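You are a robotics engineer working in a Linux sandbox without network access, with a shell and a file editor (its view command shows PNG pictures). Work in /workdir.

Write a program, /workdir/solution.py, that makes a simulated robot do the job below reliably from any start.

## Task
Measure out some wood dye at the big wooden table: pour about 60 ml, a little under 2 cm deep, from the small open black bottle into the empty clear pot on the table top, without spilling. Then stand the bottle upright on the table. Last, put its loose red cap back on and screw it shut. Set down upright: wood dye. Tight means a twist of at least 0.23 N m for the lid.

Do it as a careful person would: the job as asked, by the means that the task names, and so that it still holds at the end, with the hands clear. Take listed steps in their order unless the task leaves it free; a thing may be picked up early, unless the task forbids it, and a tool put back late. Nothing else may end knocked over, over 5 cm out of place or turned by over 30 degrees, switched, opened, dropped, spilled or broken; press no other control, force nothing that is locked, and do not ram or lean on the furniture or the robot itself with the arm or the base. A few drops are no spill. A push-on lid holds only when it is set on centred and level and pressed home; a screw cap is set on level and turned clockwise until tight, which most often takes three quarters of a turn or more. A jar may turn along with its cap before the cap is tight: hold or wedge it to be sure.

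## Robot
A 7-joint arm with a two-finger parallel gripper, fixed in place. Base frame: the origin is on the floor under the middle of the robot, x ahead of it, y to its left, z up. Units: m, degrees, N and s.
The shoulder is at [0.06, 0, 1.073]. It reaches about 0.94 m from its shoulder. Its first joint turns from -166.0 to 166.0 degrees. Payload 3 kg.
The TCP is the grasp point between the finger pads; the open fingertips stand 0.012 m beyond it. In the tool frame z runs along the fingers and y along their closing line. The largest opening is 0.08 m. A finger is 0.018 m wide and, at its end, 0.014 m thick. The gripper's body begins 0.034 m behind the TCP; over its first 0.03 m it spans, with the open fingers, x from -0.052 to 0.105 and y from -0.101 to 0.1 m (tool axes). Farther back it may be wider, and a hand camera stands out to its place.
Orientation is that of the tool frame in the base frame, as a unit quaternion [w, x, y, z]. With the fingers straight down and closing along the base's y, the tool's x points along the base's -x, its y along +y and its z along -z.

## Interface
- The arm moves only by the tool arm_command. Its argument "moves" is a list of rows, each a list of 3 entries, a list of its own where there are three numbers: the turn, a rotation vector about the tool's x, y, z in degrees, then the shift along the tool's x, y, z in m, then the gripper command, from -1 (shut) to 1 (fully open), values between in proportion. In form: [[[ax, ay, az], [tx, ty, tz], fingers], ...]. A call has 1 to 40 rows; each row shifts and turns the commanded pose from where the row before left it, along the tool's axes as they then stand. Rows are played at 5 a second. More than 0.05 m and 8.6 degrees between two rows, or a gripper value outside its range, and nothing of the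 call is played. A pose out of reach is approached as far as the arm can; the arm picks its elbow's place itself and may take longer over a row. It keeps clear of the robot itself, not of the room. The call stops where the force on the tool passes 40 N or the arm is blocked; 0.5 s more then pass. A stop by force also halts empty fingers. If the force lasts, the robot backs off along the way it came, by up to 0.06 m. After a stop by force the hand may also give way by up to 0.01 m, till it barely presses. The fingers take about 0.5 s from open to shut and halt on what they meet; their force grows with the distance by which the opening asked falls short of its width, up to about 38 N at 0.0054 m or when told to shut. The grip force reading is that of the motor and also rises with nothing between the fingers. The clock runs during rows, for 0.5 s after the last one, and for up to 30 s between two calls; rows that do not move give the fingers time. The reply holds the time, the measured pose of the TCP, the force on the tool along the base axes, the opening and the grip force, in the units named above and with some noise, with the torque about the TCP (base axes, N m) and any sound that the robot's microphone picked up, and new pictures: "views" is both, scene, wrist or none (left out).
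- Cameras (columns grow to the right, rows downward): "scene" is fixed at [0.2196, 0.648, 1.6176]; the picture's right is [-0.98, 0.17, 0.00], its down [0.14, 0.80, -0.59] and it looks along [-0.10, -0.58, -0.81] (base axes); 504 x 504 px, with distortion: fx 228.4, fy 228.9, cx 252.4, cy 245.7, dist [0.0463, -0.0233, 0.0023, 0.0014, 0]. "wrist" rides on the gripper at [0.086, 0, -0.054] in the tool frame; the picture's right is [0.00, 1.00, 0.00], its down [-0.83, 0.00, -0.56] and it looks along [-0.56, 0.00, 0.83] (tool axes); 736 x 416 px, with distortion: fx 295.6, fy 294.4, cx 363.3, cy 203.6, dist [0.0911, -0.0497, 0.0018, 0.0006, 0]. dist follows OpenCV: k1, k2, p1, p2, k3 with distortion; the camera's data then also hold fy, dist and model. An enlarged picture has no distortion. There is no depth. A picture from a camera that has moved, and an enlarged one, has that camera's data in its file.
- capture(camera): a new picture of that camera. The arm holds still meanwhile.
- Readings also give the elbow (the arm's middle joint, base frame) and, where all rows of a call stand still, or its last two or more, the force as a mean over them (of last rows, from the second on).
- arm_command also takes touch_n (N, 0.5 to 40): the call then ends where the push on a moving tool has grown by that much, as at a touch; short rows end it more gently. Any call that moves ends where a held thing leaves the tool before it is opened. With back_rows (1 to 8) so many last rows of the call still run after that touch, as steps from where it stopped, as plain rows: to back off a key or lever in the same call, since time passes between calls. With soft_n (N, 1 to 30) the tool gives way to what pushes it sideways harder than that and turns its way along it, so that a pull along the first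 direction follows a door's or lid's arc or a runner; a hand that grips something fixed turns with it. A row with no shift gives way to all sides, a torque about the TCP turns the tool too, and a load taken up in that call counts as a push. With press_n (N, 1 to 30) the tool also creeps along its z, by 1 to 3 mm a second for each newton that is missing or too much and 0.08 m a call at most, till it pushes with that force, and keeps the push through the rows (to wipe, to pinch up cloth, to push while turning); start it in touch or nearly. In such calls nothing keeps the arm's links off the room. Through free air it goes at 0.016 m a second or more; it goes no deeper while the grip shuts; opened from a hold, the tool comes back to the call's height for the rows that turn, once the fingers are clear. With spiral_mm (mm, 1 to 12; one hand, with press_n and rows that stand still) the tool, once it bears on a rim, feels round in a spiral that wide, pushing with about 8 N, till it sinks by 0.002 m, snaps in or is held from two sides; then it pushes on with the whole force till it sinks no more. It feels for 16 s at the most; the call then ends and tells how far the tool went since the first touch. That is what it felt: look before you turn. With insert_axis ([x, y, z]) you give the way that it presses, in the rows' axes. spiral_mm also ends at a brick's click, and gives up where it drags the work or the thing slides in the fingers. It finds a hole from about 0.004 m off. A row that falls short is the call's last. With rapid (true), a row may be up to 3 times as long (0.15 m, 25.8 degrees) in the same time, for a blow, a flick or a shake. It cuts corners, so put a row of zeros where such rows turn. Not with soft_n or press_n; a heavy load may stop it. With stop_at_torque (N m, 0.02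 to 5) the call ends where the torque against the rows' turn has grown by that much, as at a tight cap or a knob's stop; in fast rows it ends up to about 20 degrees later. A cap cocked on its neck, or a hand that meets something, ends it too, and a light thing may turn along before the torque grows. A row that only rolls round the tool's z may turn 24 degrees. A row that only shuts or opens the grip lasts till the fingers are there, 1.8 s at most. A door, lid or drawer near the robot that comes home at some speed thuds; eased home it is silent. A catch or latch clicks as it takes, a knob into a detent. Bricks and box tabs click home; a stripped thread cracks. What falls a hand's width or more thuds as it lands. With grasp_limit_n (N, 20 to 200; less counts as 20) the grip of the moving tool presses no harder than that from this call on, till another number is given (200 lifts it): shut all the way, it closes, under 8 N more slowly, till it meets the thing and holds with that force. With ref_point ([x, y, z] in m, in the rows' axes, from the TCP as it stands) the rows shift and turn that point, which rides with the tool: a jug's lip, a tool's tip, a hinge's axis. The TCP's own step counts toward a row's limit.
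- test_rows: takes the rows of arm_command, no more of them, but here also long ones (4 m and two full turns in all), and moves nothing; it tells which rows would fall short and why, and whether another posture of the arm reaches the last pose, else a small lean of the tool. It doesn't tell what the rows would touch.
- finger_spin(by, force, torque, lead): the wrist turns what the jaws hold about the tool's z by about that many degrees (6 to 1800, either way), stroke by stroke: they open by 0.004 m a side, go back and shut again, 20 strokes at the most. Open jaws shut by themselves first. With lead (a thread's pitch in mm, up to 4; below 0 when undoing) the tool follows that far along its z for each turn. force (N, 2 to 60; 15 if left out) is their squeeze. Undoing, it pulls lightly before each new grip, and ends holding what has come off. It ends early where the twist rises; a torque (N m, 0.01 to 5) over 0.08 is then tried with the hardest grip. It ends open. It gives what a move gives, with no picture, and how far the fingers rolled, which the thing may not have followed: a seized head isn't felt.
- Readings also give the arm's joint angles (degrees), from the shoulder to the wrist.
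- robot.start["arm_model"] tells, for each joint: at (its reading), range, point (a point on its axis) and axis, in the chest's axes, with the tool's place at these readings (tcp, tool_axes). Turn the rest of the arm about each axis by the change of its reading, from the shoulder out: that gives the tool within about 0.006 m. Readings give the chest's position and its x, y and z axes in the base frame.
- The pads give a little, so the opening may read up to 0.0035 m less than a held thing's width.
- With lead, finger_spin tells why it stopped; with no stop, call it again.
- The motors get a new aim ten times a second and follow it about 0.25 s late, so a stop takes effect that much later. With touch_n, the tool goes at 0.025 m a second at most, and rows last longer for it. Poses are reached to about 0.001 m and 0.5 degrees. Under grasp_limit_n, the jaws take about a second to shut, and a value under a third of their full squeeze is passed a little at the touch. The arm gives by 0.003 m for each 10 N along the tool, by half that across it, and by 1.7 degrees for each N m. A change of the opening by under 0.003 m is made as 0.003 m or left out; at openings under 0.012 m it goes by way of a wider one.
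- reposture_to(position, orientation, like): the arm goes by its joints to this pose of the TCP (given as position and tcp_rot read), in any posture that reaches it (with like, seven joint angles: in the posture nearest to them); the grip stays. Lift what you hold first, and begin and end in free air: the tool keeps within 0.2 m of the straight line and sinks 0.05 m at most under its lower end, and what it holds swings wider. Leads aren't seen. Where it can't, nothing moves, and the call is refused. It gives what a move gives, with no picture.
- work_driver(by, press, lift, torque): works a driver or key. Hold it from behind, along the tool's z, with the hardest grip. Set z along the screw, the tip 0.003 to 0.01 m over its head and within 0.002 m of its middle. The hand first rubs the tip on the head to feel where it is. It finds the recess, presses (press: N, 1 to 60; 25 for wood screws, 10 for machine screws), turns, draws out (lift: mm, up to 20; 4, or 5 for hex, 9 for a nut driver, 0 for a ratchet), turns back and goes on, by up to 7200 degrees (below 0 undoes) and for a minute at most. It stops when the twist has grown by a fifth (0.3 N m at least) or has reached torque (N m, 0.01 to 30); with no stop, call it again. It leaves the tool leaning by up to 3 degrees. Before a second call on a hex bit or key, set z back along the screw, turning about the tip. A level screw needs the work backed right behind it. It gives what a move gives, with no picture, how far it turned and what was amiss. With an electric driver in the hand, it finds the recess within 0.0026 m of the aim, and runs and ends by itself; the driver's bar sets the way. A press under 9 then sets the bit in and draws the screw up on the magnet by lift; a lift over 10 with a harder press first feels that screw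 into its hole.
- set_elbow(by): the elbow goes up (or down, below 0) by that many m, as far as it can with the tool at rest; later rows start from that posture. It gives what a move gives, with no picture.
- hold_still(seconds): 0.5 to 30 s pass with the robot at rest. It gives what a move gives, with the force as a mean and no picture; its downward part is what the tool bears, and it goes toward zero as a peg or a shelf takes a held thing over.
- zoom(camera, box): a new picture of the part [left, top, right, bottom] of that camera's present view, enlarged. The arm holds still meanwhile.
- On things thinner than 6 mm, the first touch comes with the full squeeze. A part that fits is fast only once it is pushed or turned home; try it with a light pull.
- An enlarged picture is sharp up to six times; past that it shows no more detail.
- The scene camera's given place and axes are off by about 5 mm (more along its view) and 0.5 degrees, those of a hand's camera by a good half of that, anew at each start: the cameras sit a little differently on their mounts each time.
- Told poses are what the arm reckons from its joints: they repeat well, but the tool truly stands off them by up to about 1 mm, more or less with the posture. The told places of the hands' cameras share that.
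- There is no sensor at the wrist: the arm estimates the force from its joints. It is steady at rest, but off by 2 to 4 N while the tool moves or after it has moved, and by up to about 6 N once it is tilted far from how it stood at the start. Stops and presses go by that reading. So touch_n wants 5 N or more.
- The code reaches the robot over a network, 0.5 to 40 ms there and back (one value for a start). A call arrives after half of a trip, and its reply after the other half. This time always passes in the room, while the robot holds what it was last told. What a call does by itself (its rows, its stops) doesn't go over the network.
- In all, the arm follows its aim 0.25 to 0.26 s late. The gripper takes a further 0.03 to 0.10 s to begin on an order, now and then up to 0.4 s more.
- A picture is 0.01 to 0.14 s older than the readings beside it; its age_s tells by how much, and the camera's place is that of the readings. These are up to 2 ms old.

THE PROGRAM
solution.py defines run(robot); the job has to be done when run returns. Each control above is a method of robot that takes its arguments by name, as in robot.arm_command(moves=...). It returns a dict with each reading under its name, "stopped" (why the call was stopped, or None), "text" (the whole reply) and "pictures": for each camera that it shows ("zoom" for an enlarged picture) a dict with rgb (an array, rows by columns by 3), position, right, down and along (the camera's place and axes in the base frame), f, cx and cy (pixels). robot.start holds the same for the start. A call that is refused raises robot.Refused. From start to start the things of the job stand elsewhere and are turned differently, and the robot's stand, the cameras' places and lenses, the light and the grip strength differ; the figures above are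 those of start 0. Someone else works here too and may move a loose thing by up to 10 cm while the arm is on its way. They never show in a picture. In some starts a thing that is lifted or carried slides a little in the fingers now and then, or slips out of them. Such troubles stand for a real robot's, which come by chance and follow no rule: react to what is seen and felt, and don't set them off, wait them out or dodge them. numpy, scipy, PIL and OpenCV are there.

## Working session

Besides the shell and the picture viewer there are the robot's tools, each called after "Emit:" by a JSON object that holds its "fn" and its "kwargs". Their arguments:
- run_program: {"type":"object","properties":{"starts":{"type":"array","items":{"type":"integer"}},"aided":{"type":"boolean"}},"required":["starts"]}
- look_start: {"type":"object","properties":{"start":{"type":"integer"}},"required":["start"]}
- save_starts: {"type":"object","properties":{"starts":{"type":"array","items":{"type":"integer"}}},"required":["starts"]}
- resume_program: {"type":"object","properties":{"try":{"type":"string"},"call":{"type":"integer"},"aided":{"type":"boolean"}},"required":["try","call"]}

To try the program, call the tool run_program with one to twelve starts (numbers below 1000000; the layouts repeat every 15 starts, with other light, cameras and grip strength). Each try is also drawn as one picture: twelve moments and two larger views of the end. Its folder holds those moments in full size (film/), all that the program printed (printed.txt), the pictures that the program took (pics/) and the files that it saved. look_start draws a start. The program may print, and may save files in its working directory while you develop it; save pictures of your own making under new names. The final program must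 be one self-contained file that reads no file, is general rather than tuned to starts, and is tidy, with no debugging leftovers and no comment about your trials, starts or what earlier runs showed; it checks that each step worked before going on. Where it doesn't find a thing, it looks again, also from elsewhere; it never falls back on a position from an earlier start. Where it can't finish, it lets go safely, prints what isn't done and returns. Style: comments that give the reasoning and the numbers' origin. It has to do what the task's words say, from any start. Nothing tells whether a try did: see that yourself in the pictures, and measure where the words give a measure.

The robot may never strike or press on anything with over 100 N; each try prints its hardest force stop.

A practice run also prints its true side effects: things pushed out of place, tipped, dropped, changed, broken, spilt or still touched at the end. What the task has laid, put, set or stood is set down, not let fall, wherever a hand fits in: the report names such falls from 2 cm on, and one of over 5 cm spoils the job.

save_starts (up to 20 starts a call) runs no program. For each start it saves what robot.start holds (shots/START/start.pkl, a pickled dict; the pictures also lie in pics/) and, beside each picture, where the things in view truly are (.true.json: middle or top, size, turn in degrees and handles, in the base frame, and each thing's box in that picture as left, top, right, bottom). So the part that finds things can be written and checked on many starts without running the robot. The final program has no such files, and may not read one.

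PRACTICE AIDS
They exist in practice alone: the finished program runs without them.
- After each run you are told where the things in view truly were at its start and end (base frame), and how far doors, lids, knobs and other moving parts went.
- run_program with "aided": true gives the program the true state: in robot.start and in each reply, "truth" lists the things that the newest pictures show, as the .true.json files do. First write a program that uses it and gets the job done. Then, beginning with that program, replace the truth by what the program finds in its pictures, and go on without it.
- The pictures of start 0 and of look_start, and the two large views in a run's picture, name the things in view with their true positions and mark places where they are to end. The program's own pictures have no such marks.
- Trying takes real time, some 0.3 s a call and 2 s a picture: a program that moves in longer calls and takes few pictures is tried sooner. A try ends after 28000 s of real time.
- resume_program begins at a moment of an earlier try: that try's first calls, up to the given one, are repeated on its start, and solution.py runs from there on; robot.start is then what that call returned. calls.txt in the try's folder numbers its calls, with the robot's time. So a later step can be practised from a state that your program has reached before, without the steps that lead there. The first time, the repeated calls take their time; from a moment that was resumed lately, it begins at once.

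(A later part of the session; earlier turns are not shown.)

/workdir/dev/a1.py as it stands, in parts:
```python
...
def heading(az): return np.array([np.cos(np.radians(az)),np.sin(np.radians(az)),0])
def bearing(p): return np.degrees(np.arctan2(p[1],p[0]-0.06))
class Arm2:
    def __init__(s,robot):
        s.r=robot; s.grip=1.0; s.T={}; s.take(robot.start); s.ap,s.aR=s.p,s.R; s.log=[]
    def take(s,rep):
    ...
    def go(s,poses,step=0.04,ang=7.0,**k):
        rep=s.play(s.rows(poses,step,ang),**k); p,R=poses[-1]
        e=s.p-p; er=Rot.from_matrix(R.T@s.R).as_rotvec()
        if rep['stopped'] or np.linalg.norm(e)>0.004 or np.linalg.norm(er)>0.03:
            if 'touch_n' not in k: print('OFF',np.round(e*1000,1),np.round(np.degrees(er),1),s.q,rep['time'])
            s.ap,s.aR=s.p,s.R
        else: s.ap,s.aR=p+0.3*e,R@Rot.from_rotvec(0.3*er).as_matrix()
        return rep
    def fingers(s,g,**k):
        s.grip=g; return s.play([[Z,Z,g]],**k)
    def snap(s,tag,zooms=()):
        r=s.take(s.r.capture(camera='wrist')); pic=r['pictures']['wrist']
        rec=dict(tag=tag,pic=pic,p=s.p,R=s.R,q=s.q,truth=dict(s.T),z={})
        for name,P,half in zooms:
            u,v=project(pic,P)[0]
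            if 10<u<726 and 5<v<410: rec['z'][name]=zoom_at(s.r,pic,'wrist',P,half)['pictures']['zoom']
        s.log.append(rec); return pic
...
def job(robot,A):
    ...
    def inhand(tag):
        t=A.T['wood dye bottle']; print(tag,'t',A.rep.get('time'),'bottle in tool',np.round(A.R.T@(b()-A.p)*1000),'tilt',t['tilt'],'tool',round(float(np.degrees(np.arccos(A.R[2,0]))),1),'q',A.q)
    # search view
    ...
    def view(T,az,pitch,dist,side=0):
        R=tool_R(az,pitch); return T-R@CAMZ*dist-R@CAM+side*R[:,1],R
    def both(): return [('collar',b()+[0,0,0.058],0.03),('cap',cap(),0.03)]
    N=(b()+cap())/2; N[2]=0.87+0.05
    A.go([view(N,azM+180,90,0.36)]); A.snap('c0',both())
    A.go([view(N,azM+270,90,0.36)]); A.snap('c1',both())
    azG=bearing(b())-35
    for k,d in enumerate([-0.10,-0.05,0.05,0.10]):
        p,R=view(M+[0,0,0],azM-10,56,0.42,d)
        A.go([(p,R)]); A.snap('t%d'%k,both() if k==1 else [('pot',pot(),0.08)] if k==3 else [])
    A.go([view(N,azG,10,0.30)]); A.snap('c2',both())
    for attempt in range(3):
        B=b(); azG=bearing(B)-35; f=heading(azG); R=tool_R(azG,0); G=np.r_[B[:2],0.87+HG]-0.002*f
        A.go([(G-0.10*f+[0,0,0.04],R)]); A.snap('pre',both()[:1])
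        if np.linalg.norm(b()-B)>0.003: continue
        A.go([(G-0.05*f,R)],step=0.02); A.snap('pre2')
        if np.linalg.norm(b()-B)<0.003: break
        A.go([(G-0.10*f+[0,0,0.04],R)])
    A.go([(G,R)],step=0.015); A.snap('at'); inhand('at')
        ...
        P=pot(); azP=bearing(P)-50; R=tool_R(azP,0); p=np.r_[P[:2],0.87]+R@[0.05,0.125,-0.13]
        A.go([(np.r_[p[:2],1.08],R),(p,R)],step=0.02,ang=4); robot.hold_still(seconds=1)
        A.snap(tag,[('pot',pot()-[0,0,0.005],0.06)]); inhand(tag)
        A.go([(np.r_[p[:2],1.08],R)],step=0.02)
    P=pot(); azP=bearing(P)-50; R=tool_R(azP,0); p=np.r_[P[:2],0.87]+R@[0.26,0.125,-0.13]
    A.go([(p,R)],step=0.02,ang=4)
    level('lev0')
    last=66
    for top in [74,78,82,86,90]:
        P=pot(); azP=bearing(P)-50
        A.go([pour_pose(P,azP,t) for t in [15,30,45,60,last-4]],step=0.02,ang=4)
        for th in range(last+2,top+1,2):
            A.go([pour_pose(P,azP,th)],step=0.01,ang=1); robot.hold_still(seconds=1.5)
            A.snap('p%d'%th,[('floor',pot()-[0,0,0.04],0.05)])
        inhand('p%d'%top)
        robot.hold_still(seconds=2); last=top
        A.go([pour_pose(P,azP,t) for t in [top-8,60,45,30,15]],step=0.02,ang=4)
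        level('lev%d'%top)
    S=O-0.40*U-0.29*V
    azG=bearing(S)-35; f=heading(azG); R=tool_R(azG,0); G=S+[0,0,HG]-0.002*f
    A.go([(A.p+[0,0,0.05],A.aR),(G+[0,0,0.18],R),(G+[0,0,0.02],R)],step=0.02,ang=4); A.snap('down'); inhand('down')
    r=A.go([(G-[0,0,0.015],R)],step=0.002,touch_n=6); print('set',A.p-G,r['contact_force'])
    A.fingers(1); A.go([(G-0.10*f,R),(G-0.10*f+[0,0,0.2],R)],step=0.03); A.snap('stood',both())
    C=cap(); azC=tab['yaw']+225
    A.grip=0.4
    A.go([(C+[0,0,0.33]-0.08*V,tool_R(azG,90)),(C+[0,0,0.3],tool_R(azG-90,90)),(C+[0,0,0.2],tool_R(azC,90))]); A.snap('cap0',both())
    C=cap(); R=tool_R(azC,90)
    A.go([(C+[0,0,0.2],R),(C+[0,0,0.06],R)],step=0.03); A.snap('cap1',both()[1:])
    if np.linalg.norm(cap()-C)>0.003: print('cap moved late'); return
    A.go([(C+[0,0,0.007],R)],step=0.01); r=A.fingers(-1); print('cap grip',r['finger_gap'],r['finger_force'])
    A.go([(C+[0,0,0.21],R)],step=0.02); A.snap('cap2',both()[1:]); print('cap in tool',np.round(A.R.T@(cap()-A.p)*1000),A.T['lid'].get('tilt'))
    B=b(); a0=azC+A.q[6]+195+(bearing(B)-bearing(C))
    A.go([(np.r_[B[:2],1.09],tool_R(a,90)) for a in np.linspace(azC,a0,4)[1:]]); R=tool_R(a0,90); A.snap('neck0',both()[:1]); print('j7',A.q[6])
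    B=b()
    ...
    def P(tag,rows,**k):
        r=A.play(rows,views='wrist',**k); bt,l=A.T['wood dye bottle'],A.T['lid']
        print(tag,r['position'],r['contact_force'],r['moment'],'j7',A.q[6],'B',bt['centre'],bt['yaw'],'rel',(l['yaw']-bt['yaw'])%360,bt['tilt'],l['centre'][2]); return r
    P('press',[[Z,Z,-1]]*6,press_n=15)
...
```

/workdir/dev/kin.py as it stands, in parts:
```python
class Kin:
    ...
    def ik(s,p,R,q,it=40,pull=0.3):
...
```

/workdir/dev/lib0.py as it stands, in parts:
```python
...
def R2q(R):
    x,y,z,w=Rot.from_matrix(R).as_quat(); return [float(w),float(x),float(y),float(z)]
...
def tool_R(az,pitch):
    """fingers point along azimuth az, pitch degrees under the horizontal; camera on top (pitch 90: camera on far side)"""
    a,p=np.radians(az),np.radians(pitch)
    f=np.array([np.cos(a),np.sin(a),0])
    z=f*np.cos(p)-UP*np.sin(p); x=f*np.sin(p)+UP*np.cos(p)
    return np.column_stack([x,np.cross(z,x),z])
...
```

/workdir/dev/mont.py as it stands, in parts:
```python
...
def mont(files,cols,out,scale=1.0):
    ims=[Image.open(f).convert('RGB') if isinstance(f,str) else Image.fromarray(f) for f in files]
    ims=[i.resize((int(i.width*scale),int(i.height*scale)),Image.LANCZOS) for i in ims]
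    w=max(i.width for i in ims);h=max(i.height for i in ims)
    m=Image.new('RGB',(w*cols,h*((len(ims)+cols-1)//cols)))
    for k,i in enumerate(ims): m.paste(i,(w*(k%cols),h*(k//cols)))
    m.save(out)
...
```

```bash
cd /workdir; cat dev/kin.py dev/vol.py dev/meas.py dev/mont.py; ls runs/012_start12; cat runs/012_start12/printed.txt | cut -c1-220 | head -150
```

```text
class Kin:
    def __init__(s,start):
        m=start['arm_model']; C=np.array(start['chest axes']).T; o=np.array(start['chest position'])
        s.at=np.array(m['at']); s.lim=np.array(m['range'])
        s.pt=np.array(m['point'])@C.T+o; s.ax=np.array([unit(C@a) for a in m['axis']])
        s.tcp=C@m['tcp']+o; s.R0=C@np.array(m['tool_axes']).T
        s.K=[np.array([[0,-a[2],a[1]],[a[2],0,-a[0]],[-a[1],a[0],0]]) for a in s.ax]
    def fk(s,q):
        R=np.eye(3); t=np.zeros(3); P=[];A=[]
        for i,d in enumerate(np.radians(q-s.at)):
            P.append(R@s.pt[i]+t); A.append(R@s.ax[i])
            Ri=np.eye(3)+np.sin(d)*s.K[i]+(1-np.cos(d))*s.K[i]@s.K[i]
            t=t+R@(s.pt[i]-Ri@s.pt[i]); R=R@Ri
        return R@s.tcp+t,R@s.R0,np.array(P),np.array(A)
    def ik(s,p,R,q,it=40,pull=0.3):
        q=np.array(q,float)
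        mid=s.lim.mean(1); half=(s.lim[:,1]-s.lim[:,0])/2
        for k in range(it):
            p1,R1,P,A=s.fk(q)
            e=np.r_[p-p1,0.3*cv2.Rodrigues(R@R1.T)[0].ravel()]
            J=np.vstack([np.cross(A,p1-P).T,0.3*A.T])
            Ji=J.T@np.linalg.inv(J@J.T+1e-4*np.eye(6))
            g=-((q-mid)/half)**5*pull*(k<it-5)
            dq=Ji@e+(np.eye(7)-Ji@J)@g
            dq*=min(1,0.4/max(1e-9,np.abs(dq).max()))
            q=np.clip(q+np.degrees(dq),s.lim[:,0],s.lim[:,1])
        p1,R1,P,A=s.fk(q)
        err=np.linalg.norm(p-p1)+0.3*np.linalg.norm(cv2.Rodrigues(R@R1.T)[0])
        return q,err
    def margin(s,q): return np.minimum(q-s.lim[:,0],s.lim[:,1]-q).min()
import numpy as np
def kept(th,wall=0.001,prof=None):
    z=np.linspace(0.002,0.148,600); r=np.interp(z,[0,0.097,0.123,0.148],[0.03,0.03,0.015,0.015])-wall if prof is None else prof(z)
    t=np.radians(th); lip=0.148*np.cos(t)-r[-1]*np.sin(t)
    a=np.clip((z*np.cos(t)-lip)/np.sin(t)/r,-1,1)
    return (r*r*(np.arccos(a)-a*np.sqrt(1-a*a))).sum()*(z[1]-z[0])*1e6
if __name__=='__main__':
    for th in range(30,106,5): print(th,round(kept(th)),round(kept(th,prof=lambda z:0*z+0.029)))
import sys; sys.path.insert(0,'/workdir/dev')
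from lib0 import *
from PIL import Image
def ortho(pic,C,w=0.05,z0=0.86,z1=1.03,s=6000):
    # resample on the vertical plane through the axis, facing the camera
    d=np.r_[C[:2]-pic['position'][:2],0]; d=unit(d); side=np.cross(d,UP)
    xs=np.arange(-w,w,1/s); zs=np.arange(z1,z0,-1/s)
    X,Z=np.meshgrid(xs,zs)
    P=np.r_[C[:2],0]+X.reshape(-1,1)*side+Z.reshape(-1,1)*UP
    uv=project(pic,P).reshape(*X.shape,2).astype(np.float32)
    im=cv2.remap(pic['rgb'],uv[...,0],uv[...,1],cv2.INTER_CUBIC)
    im=(255*(im/255.)**0.7).astype(np.uint8)
    for z in np.arange(z0,z1,0.01):
        y=int((z1-z)*s); cv2.line(im,(0,y),(20,y),(0,255,0)); cv2.putText(im,'%.0f'%((z-0.87)*1000),(22,y+4),0,0.4,(0,255,0))
        for x in np.arange(-w,w,0.01): cv2.circle(im,(int((x+w)*s),y),1,(0,255,0),-1)
    return im
if __name__=='__main__':
    L=lambda n:pickle.load(open('runs/002_start0/'+n+'.pkl','rb'))['pictures']['zoom']
    a=ortho(L('b2z'),np.array([0.391,0.459])); b=ortho(L('p2z'),np.array([0.553,0.246]))
    Image.fromarray(np.hstack([a,b])).save('/tmp/m.png')
import sys,pickle,glob
from PIL import Image
def mont(files,cols,out,scale=1.0):
    ims=[Image.open(f).convert('RGB') if isinstance(f,str) else Image.fromarray(f) for f in files]
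    ims=[i.resize((int(i.width*scale),int(i.height*scale)),Image.LANCZOS) for i in ims]
    w=max(i.width for i in ims);h=max(i.height for i in ims)
    m=Image.new('RGB',(w*cols,h*((len(ims)+cols-1)//cols)))
    for k,i in enumerate(ims): m.paste(i,(w*(k%cols),h*(k//cols)))
    m.save(out)
if __name__=='__main__':
    mont(sys.argv[3:],int(sys.argv[1]),'/tmp/m.png',float(sys.argv[2]))
calls.txt
film
film.png
log.pkl
pics
printed.txt
solution.py
at t None bottle in tool [-6. -0.  2.] tilt 0 tool 0.0 q [ -90.9  -95.2  113.5  125.7   66.9  -20.5 -140.2]
grip 0.0578 28.3
shut t None bottle in tool [-6. -0.  2.] tilt 0 tool 0.0 q [ -90.9  -95.2  113.5  125.7   66.8  -20.5 -140.2]
lift t None bottle in tool [-6. -0.  2.] tilt 0 tool 0.0 q [ -91.8  -91.2  113.3  126.3   66.3  -22.4 -143.2]
lift2 t None bottle in tool [-5. -1.  2.] tilt 0 tool 0.1 q [ -88.1  -71.3   98.4  132.1   50.4  -21.3 -150.8]
lev0 t None bottle in tool [-5. -1.  2.] tilt 0 tool 0.1 q [-63.3 -95.5 122.2 164.3  22.9  16.5 -80.1]
p74 t None bottle in tool [-6. -1.  3.] tilt 74 tool 73.9 q [ -97.6  -23.6   89.4  134.7   15.8   38.  -131.9]
lev74 t None bottle in tool [-6. -0.  2.] tilt 0 tool 0.1 q [-63.4 -95.2 122.  164.3  22.2  16.6 -79.5]
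p78 t None bottle in tool [-6. -1.  2.] tilt 78 tool 78.2 q [ -99.9  -20.2   90.6  133.    15.7   41.2 -132.8]
lev78 t None bottle in tool [-5. -0.  2.] tilt 0 tool 0.2 q [-63.5 -94.9 121.7 164.5  20.5  16.3 -77.9]
p82 t None bottle in tool [-5. -0.  3.] tilt 82 tool 81.8 q [-102.5  -18.    92.3  131.4   16.    44.3 -134. ]
lev82 t None bottle in tool [-6. -1.  2.] tilt 0 tool 0.0 q [-63.5 -94.8 121.3 164.2  20.4  16.9 -78.3]
p86 t None bottle in tool [-6. -1.  2.] tilt 86 tool 85.9 q [-106.8  -15.5   95.6  129.4   16.2   48.  -134.8]
lev86 t None bottle in tool [-6. -0.  2.] tilt 0 tool 0.1 q [-63.9 -94.2 120.7 164.5  18.4  16.4 -77. ]
p90 t None bottle in tool [-7. -0.  3.] tilt 90 tool 90.2 q [-112.6  -13.   100.2  127.2   16.8   51.7 -136.2]
lev90 t None bottle in tool [-6. -0.  2.] tilt 0 tool 0.4 q [-64.3 -93.2 119.7 164.8  14.3  15.9 -74.5]
down t None bottle in tool [-6. -0.  2.] tilt 0 tool 0.2 q [-79.1 -99.1 106.2 141.2  27.1 -18.5 -99.4]
set [-0.0004704  -0.00050781  0.        ] [-1.7, 2.7, 0.1]
cap grip 0.0348 28.3
cap in tool [-0. -0.  7.] 0
j7 -180.2
cap in tool [ 0. -0.  7.] 1 bottle [0.642 0.114 0.944]
touch [0.6423 0.1147 1.0233]
press [0.6425, 0.1142, 1.0233] [-0.3, 1.9, 15.7] [0.07, 0.11, -0.09] j7 -182.5 B [0.642, 0.115, 0.944] 172.0 rel 220.0 1 1.017
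run [0.6431, 0.1143, 1.0208] [1.2, 2.4, 13.2] [0.08, -0.08, -0.12] j7 29.8 B [0.644, 0.114, 0.944] 165.0 rel 3.0 0 1.014
run [0.6435, 0.113, 1.0205] [2.0, 1.2, 28.8] [0.0, -0.01, -0.06] j7 64.7 B [0.644, 0.113, 0.944] 163.0 rel 329.0 0 1.014
more [0.6437, 0.1126, 1.0188] [1.5, 0.7, 34.9] [-0.02, 0.5, 0.1] j7 76.6 B [0.644, 0.113, 0.944] 158.0 rel 324.0 0 1.014
jerk [0.6428, 0.1128, 1.0187] [0.6, -0.6, 34.4] [0.1, 0.2, -0.02] j7 95.8 B [0.643, 0.113, 0.944] 138.0 rel 325.0 0 1.014
open [0.6435, 0.1137, 1.0188] [0.7, 1.4, -1.7] [-0.04, -0.01, -0.12] j7 96.0 B [0.636, 0.119, 0.944] 138.0 rel 324.0 0 1.014
```

```bash
cd /workdir; cat > dev/show.py <<'E'
import sys,pickle
sys.path.insert(0,'/workdir/dev')
from mont import mont
run=sys.argv[1]; cols=int(sys.argv[2]); sc=float(sys.argv[3])
L=pickle.load(open('/workdir/runs/%s/log.pkl'%run,'rb')); D={r['tag']:r for r in L}
ims=[]
for a in sys.argv[4:]:
    t,_,z=a.partition(':'); r=D[t]; ims.append((r['z'][z] if z else r['pic'])['rgb'])
mont(ims,cols,'/tmp/m.png',sc)
E
python3 dev/show.py 012_start1 3 0.75 s0 s1 c0 c1 t0 t3 c2 pre at lift2 lev0 p78; cat runs/012_start1/printed.txt | tail -12 | cut -c1-200
```

```text
set [1.42070787e-03 3.53961047e-04 1.00000000e-04] [-2.9, -4.7, -1.7]
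cap grip 0.0347 33.2
cap in tool [ 0. -0.  6.] 0
j7 -192.7
cap in tool [-0.  0.  7.] 0 bottle [0.375 0.535 0.944]
touch [0.3749 0.5353 1.0229]
press [0.375, 0.5362, 1.0225] [-4.9, -2.4, 16.1] [-0.12, 0.01, 0.18] j7 -192.6 B [0.375, 0.536, 0.944] -171.0 rel 290.0 0 1.016
run [0.3755, 0.5365, 1.0202] [-3.1, -0.5, 12.9] [-0.01, -0.16, -0.02] j7 28.0 B [0.376, 0.536, 0.944] -173.0 rel 68.0 0 1.014
run [0.3756, 0.538, 1.0196] [-2.7, 0.5, 28.2] [-0.22, -0.16, 0.19] j7 63.4 B [0.376, 0.538, 0.944] -178.0 rel 37.0 0 1.014
more [0.3762, 0.5387, 1.0193] [-1.6, -1.5, 34.4] [0.02, 0.16, 0.21] j7 74.8 B [0.376, 0.538, 0.944] 173.0 rel 35.0 0 1.014
jerk [0.3767, 0.5379, 1.019] [-2.1, -2.4, 36.3] [-0.12, -0.05, 0.31] j7 94.1 B [0.377, 0.538, 0.944] 154.0 rel 34.0 0 1.014
open [0.3766, 0.5387, 1.0188] [-1.2, -2.4, 0.5] [0.36, -0.01, 0.01] j7 94.3 B [0.376, 0.538, 0.944] 154.0 rel 34.0 0 1.014
```

View /tmp/m.png

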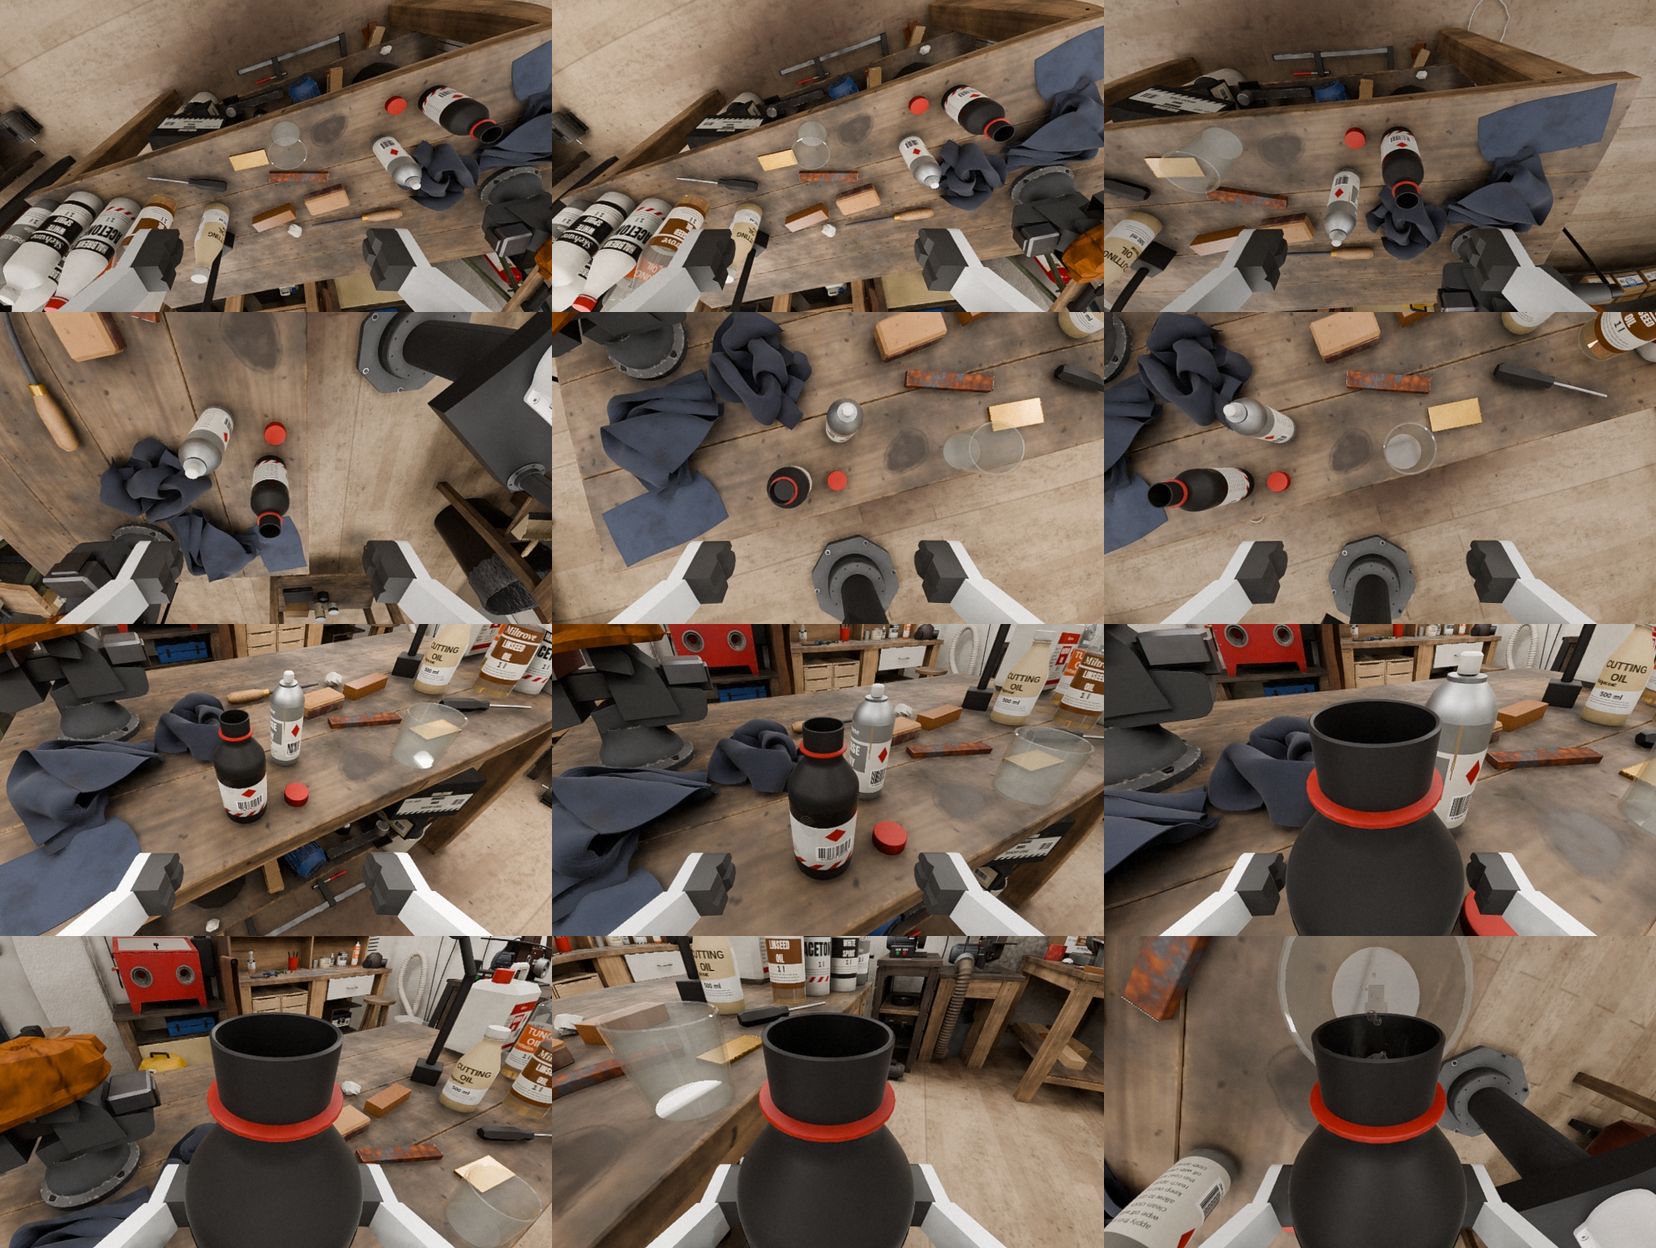

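```bash
cd /workdir; python3 dev/show.py 012_start1 3 0.75 lev0:pot lev74:pot lev78:pot lev82:pot lev86:pot lev90:pot p74:floor p76:floor p78:floor p80:floor p82:floor p86:floor; cp /tmp/m.png /tmp/m1.png;  python3 dev/show.py 012_start12 3 0.75 lev0:pot lev74:pot lev78:pot lev82:pot lev86:pot lev90:pot p74:floor p76:floor p78:floor p80:floor p82:floor p86:floor
```

```text
(no output)
```

View /tmp/m1.png

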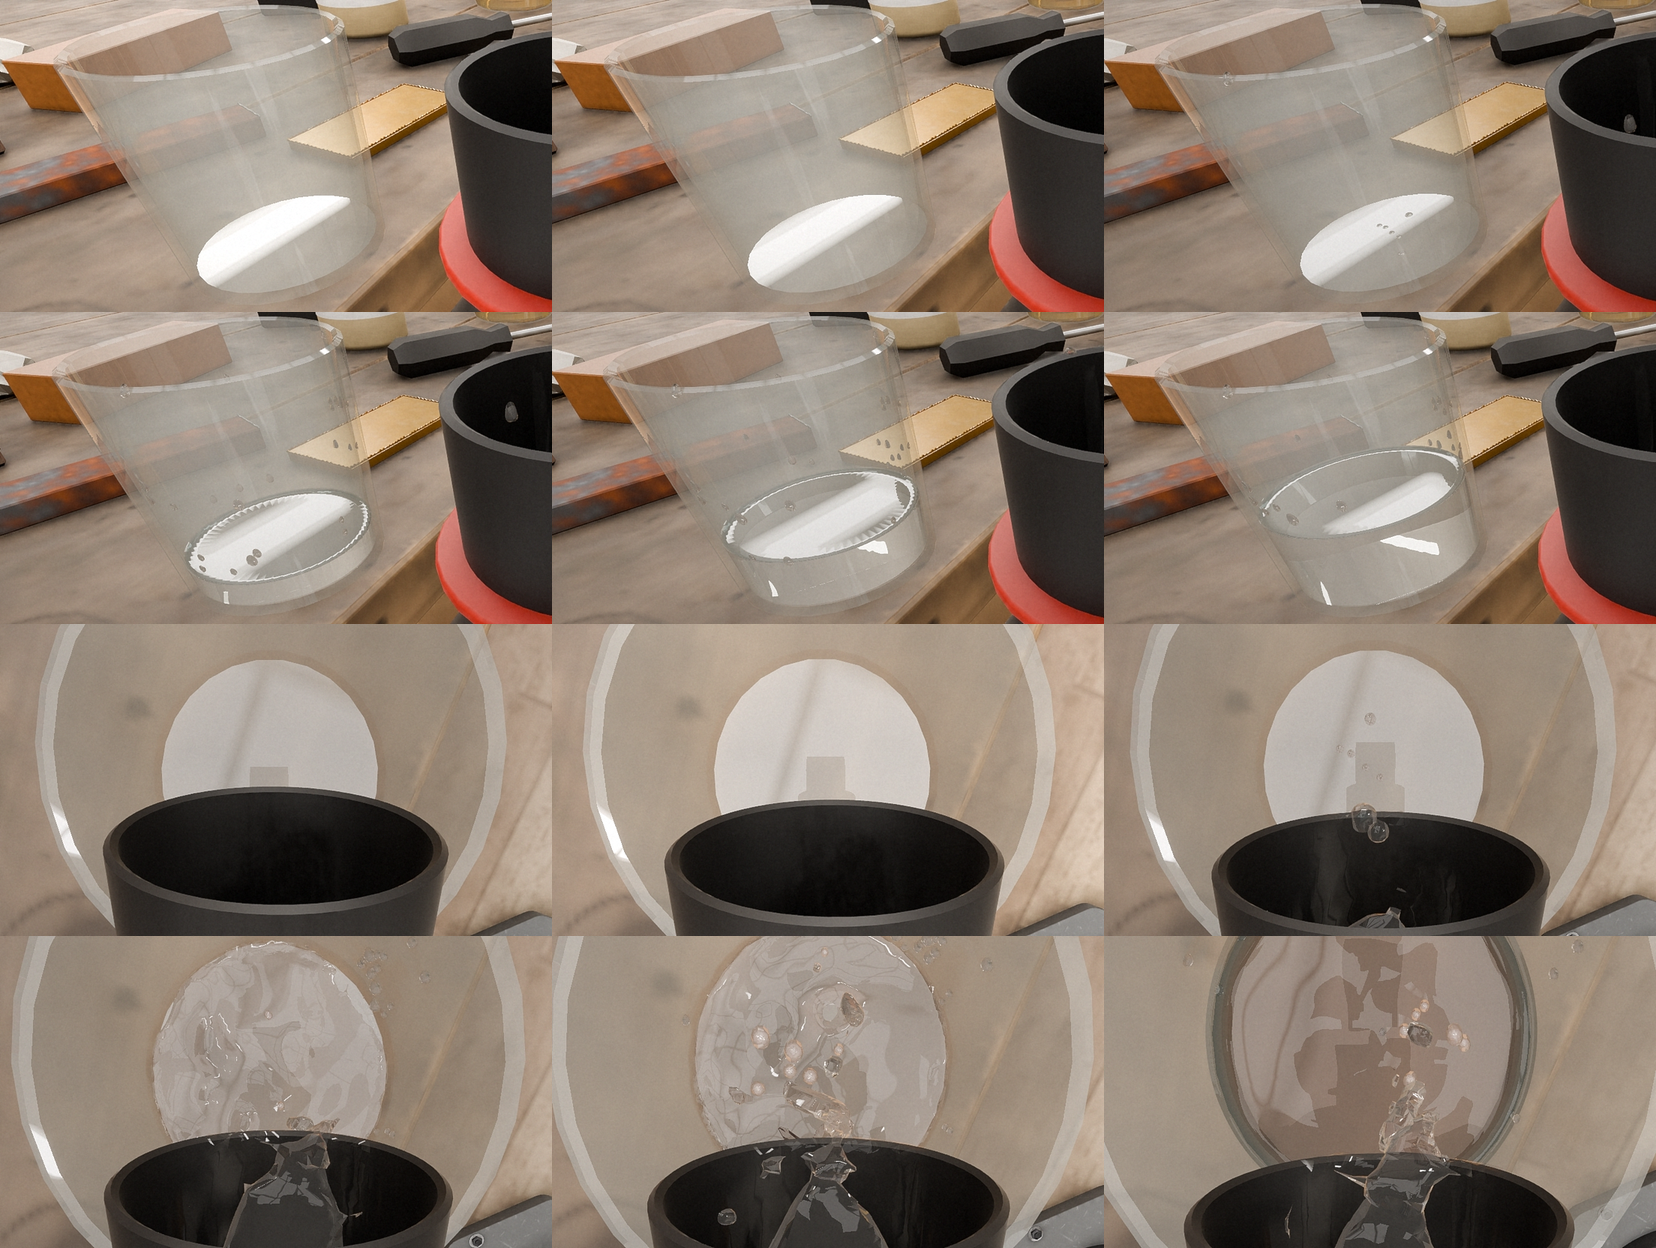

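View /tmp/m.png

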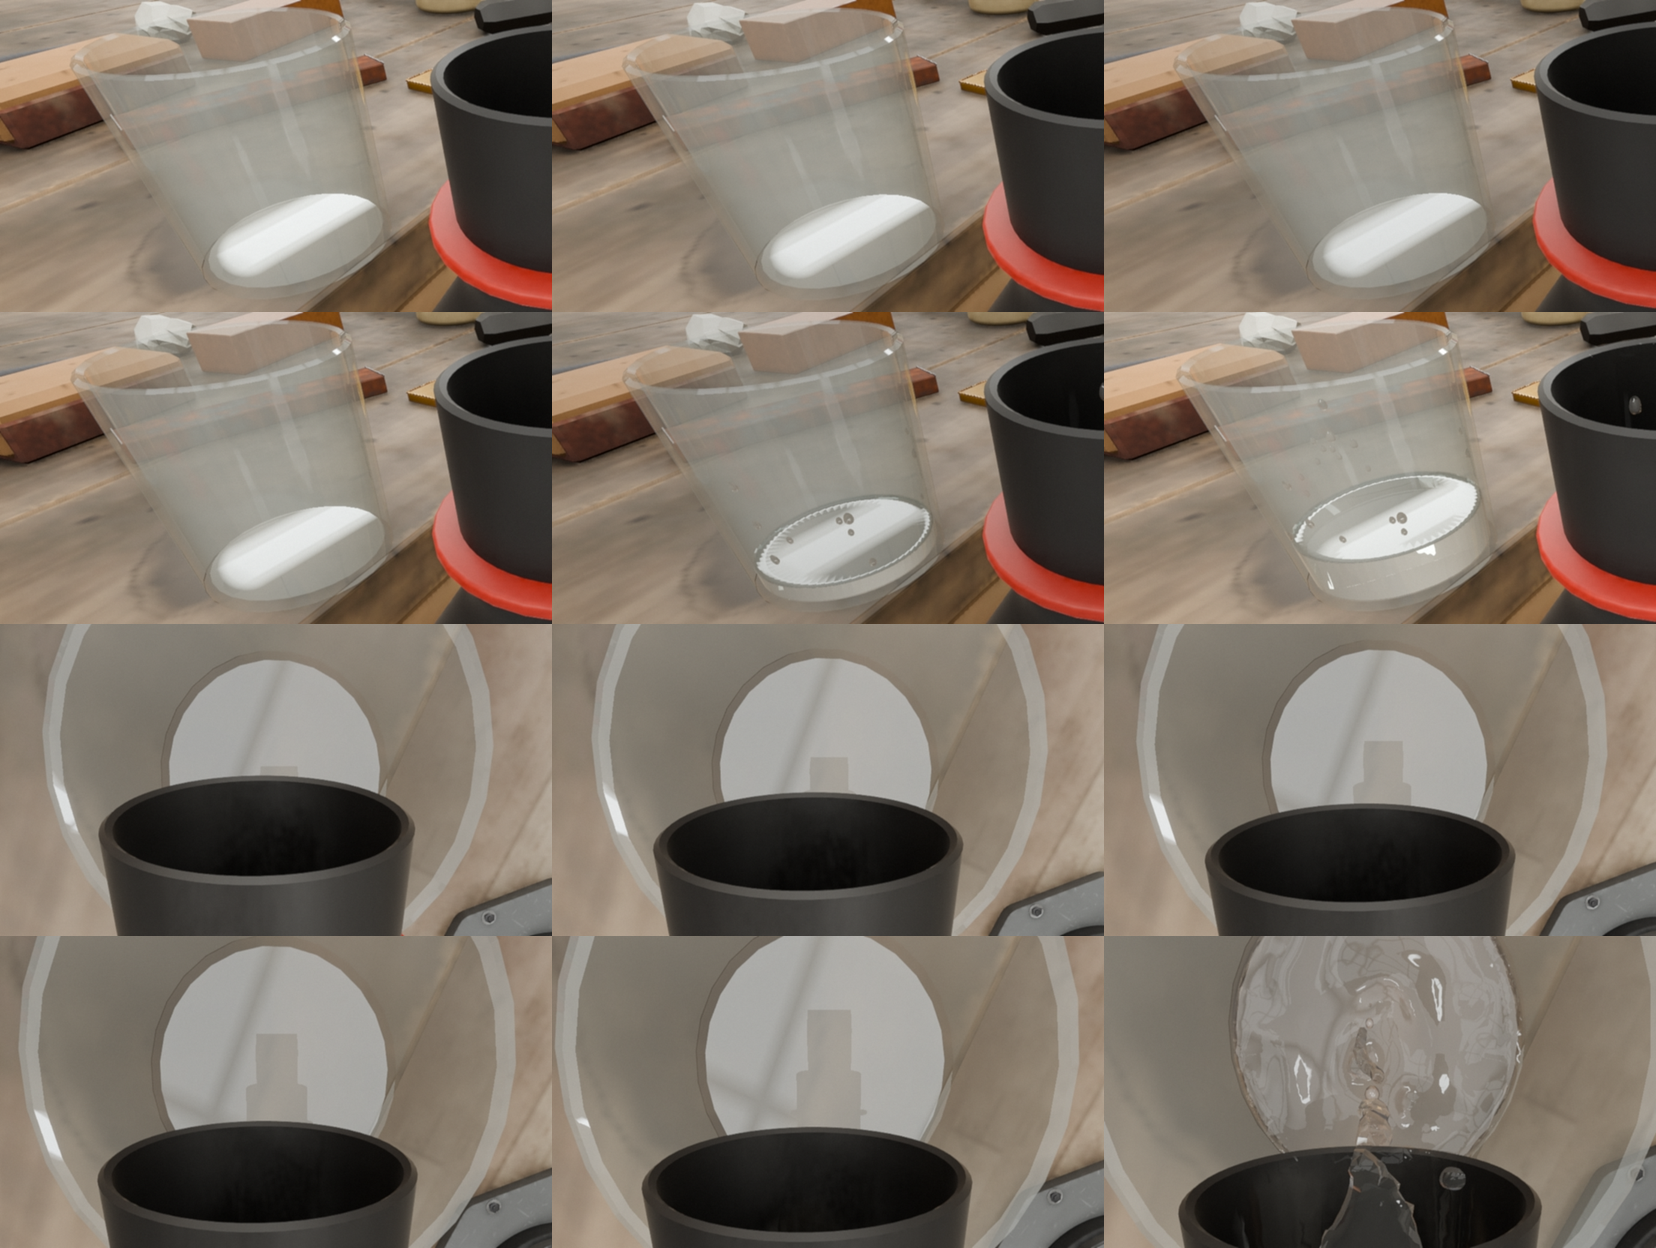

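```bash
cd /workdir; cat > /tmp/a.py <<'E'
import pickle,numpy as np
np.set_printoptions(suppress=True,linewidth=160)
for s in range(15):
    S=pickle.load(open(f'shots/{s}/start.pkl','rb'))
    print(s,S['position'],S['tcp_rot'],S['joint angles'],S['chest position'])
print(S['arm_model']); print(S.keys())
for run in ['012_start1','012_start12']:
    L=pickle.load(open(f'runs/{run}/log.pkl','rb'))
    for r in L:
        if r['tag'][0]!='p' or r['tag'] in('pre','p80'): print(r['tag'],np.round(r['q']).astype(int),end='; ')
    print()
E
python3 /tmp/a.py; python3 dev/mont.py 4 0.55 $(for s in 0 1 2 3 4 5 6 7 8 9 10 11 12 13 14; do ls shots/$s/pics/*wrist.png; done)
```

```text
0 [0.3977, 0.1027, 1.2708] [0.001, 0.0, 1.0, 0.0] [9.4, -35.5, 5.0, 122.8, 2.9, 92.5, 13.6] [0.0, 0.0001, 1.073]
1 [0.478, 0.2118, 1.2164] [0.0, -0.001, 1.0, 0.0] [25.1, -16.7, 1.5, 115.3, 0.4, 81.4, 26.4] [-0.0, 0.0, 1.0733]
2 [0.1578, 0.4922, 1.2282] [0.0, 0.0, 1.0, 0.001] [77.4, -10.7, 1.1, 107.5, 0.2, 83.1, 78.6] [0.0001, 0.0, 1.0732]
3 [0.1018, 0.5064, 1.2867] [0.0, -0.001, 1.0, 0.0] [71.9, -7.9, 12.1, 95.6, 1.6, 92.1, 83.9] [-0.0, 0.0, 1.0731]
4 [0.3298, 0.2497, 1.2802] [0.0, 0.0, 1.0, 0.0] [35.8, -32.5, 4.8, 119.3, 2.6, 93.2, 40.0] [-0.0, -0.0, 1.0728]
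5 [0.3585, 0.2414, 1.1901] [0.0, 0.0, 1.0, 0.001] [34.7, -31.9, 3.3, 132.2, 1.8, 79.6, 37.2] [0.0001, -0.0001, 1.073]
6 [0.2402, 0.5017, 1.1946] [0.0, -0.001, 1.0, 0.0] [68.9, -5.4, 1.3, 106.6, 0.2, 78.8, 70.0] [-0.0001, -0.0001, 1.0732]
7 [0.305, 0.3131, 1.2884] [0.0, -0.001, 1.0, 0.001] [44.8, -27.1, 5.1, 113.8, 2.4, 93.1, 49.4] [0.0, -0.0, 1.073]
8 [0.4251, -0.0107, 1.2354] [0.0, 0.0, 1.0, 0.0] [-0.1, -34.4, -1.1, 127.4, -0.6, 87.0, -1.0] [0.0002, 0.0, 1.0729]
9 [0.3015, 0.3946, 1.2777] [0.0, 0.0, 1.0, 0.001] [54.6, -16.2, 3.2, 105.8, 1.0, 90.4, 57.7] [-0.0, 0.0, 1.0731]
10 [0.4745, 0.2658, 1.2256] [0.0, -0.001, 1.0, -0.001] [31.9, -12.3, 0.7, 109.6, 0.1, 82.8, 32.5] [0.0, -0.0001, 1.0729]
11 [0.2594, 0.2907, 1.1871] [0.0, 0.0, 1.0, 0.0] [12.9, -45.5, 30.5, 135.7, 21.2, 85.9, 33.7] [-0.0, 0.0001, 1.0732]
12 [0.4068, -0.0062, 1.1899] [0.0, 0.001, 1.0, 0.0] [0.0, -38.6, -0.7, 137.0, -0.5, 81.6, -0.5] [0.0, -0.0001, 1.073]
13 [0.4944, 0.188, 1.2019] [0.0, 0.0, 1.0, -0.001] [21.6, -15.9, 1.6, 116.6, 0.4, 79.3, 23.0] [-0.0, 0.0003, 1.073]
14 [0.5377, -0.0182, 1.1991] [0.0, 0.0, 1.0, 0.0] [-0.5, -15.1, -1.5, 116.3, -0.4, 78.8, -1.9] [0.0001, 0.0, 1.0729]
{'at': [-0.54, -15.1, -1.45, 116.27, -0.43, 78.8, -1.88], 'range': [[-164.0, 164.0], [-99.0, 99.0], [-164.0, 164.0], [6.0, 174.0], [-164.0, 164.0], [-33.0, 179.0], [-209.0, 119.0]], 'point': [[0.06, 0.0, 0.0], [0.06, 0.0, 0.0], [-0.0223, 0.0008, 0.3051], [0.0573, -0.0021, 0.3266], [0.4497, -0.0154, 0.3331], [0.4497, -0.0154, 0.3331], [0.5377, -0.0183, 0.2261]], 'axis': [[0.0, 0.0, 1.0], [0.0094, 1.0, 0.0], [-0.2606, 0.0025, 0.9655], [0.0339, 0.9994, 0.0066], [0.9805, -0.032, -0.1938], [0.0324, 0.9995, -0.0008], [0.0003, -0.0008, -1.0]], 'slides': [False, False, False, False, False, False, False], 'tcp': [0.5378, -0.0184, 0.1261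], 'tool_axes': [[-1.0, -0.0004, -0.0003], [-0.0004, 1.0, -0.0008], [0.0003, -0.0008, -1.0]]}
dict_keys(['stopped', 'text', 'time', 'position', 'tcp_rot', 'contact_force', 'moment', 'finger_gap', 'finger_force', 'joint angles', 'elbow', 'chest position', 'chest axes', 'pictures', 'arm_model'])
s0 [ 26 -19  -4 109  -2  89  -3]; s1 [ 28 -18   1 109   0  90   4]; c0 [ 37 -14  15 120   4  74  11]; c1 [ 34   5   6  99   0  76 -90]; t0 [  42  -12   10  125  -17   36 -147]; t1 [  41  -15    5  128  -14   35 -154]; t2 [  43  -19   -7  133  -10   33 -167]; t3 [  42  -20  -12  133   -8   32 -174]; c2 [  46  -17   34  157 -104   56  -33]; pre [  42    9   36  146 -120   80  -26]; at [  39   23   28  134 -134   80  -26]; shut [  39   23   28  134 -134   80  -26]; lift [  38   21   28  134 -133   78  -26]; lift2 [  35   -2   29  133 -123   57  -39]; lev0 [  30   16   25  152 -103   93  -15]; lev74 [  29   16   25  152 -103   94  -15]; lev78 [  28   16   26  152 -103   94  -15]; p80 [  10    8   23  124  -16   45 -111]; lev82 [  28   16   26  152 -103   94  -15]; lev86 [  30   16   24  152 -103   93  -15]; lev90 [  29   16   25  152 -103   94  -15]; down [  40   22   32  133 -134   79  -28]; stood [  44  -16   34  143 -110   56  -41]; cap0 [ 59   7 -12 109   2  64  46]; cap1 [ 62  17 -15 118   6  46  43]; cap2 [ 63   6 -16 108   2  66  46]; neck0 [  54   12    5  100   -1   68 -193]; neck1 [  54   14    6  104   -1   62 -193]; end [ 74  12 -16 100   3  68  96]; 
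s0 [ 10 -19   9 109   3  89  -6]; s1 [ 13 -19  13 109   4  89   0]; c0 [  1 -14   3 121   1  74   8]; c1 [ -1   6  -7  98   1  77 -95]; t0 [   9  -13    0  126  -21   37 -144]; t1 [   9  -17   -5  130  -18   36 -151]; t2 [   8  -21  -14  134  -15   34 -164]; t3 [   8  -22  -19  134  -13   33 -170]; c2 [-51 -82  84 166 -27 -10 -73]; pre [-66 -99  96 149 -18 -10 -62]; at [ -91  -95  114  126   67  -20 -140]; shut [ -91  -95  114  126   67  -20 -140]; lift [ -92  -91  113  126   66  -22 -143]; lift2 [ -88  -71   98  132   50  -21 -151]; lev0 [-63 -96 122 164  23  16 -80]; lev74 [-63 -95 122 164  22  17 -80]; lev78 [-64 -95 122 164  20  16 -78]; p80 [-101  -19   92  132   16   43 -134]; lev82 [-64 -95 121 164  20  17 -78]; lev86 [-64 -94 121 164  18  16 -77]; lev90 [-64 -93 120 165  14  16 -74]; down [-79 -99 106 141  27 -18 -99]; stood [ -60  -83   92  146   76   -7 -168]; cap0 [-110  -67   76  108   64   95    3]; cap1 [-110  -74   89  116   75   84    0]; cap2 [-111  -66   76  107   63   96    4]; neck0 [ -98  -36   93  105   37   76 -180]; neck1 [ -99  -37   98  108   40   71 -181]; end [-101  -66   77  102   64   96   98]; 
```

View /tmp/m.png

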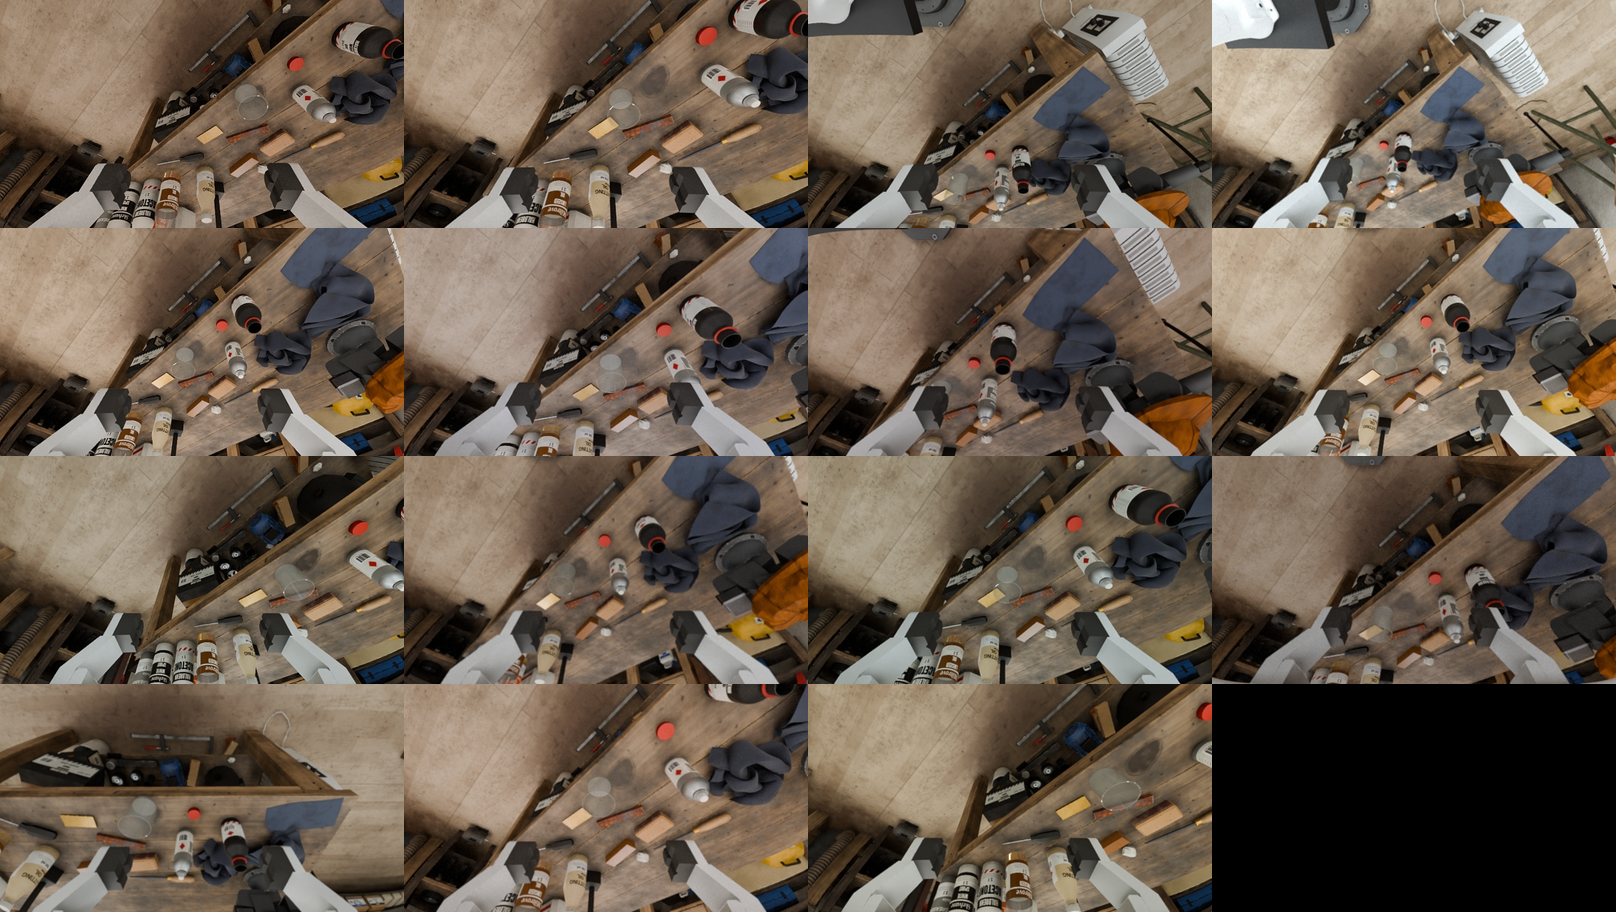

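```bash
cd /workdir; python3 - <<'E'
s=open('dev/a1.py').read()
s=s.replace("""    def fingers(s,g,**k):
        s.grip=g; return""","""    def posture(s,p,R,seed):
        q,err=s.kin.ik(p,R,seed)
        try: s.take(s.r.reposture_to(position=[float(x) for x in p],orientation=R2q(R),like=[float(x) for x in q]))
        except s.r.Refused as e: print('REFUSED',e); return s.go([(p,R)])
        s.ap,s.aR=s.p,s.R
        if np.abs(s.q-q).max()>15 or s.rep['stopped']: print('posture',np.round(q),s.q,s.rep['stopped'])
        return s.go([(p,R)])
    def fingers(s,g,**k):
        s.grip=g; return""")
s=s.replace("s.log=[]","s.log=[]; s.kin=Kin(robot.start)")
s=s.replace("""    A.go([view(N,azG,10,0.30)]); A.snap('c2',both())""","""    B=b(); R=tool_R(azG,0); A.posture(np.r_[B[:2],1.2]-0.14*heading(azG),R,[bearing(B)-15,-10,30,135,-120,55,-40])
    A.go([view(N,azG,10,0.30)]); A.snap('c2',both())""")
s=s.replace("""t=A.T['wood dye bottle']; print(tag,'t',A.rep.get('time'),'bottle in tool',np.round(A.R.T@(b()-A.p)*1000),'tilt',t['tilt'],'tool',round(float(np.degrees(np.arccos(A.R[2,0]))),1),'q',A.q)""",
"""t=A.T['wood dye bottle']; d=A.R.T@(b()-A.p)*1000; tl=float(np.degrees(np.arccos(A.R[2,0])))
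        if np.abs(d-[-6,0,2]).max()>2.2 or abs(tl-t['tilt'])>1.2 or tag in('lift2',): print(tag,'in tool',np.round(d),'tilt',t['tilt'],round(tl),'q',np.round(A.q).astype(int))""")
s=s.replace("for top in [74,78,82,86,90]:","for top in [82,88]:").replace("last=66","last=72")
s=s.replace("""print(tag,r['position'],r['contact_force'],r['moment'],'j7',A.q[6],'B',bt['centre'],bt['yaw'],'rel',(l['yaw']-bt['yaw'])%360,bt['tilt'],l['centre'][2]); return r""",
"""print(tag,r['position'][2],r['contact_force'][2],r['moment'][2],'rel',(l['yaw']-bt['yaw'])%360,end=' | '); return r""")
s=s.replace("""    A.go([(C+[0,0,0.33]-0.08*V,tool_R(azG,90)),(C+[0,0,0.3],tool_R(azG-90,90)),(C+[0,0,0.2],tool_R(azC,90))]); A.snap('cap0',both())""",
"""    A.go([(A.p+[0,0,0.07],A.aR)]); A.posture(C+[0,0,0.33],tool_R(azC,90),[bearing(C),0,0,105,0,75,(bearing(C)-azC+180+180)%360-180])
    A.go([(C+[0,0,0.2],tool_R(azC,90))]); A.snap('cap0',both())""")
open('dev/a2.py','w').write(s)
E
cat dev/lib0.py dev/kin.py dev/a2.py > solution.py
```

```text
(no output)
```

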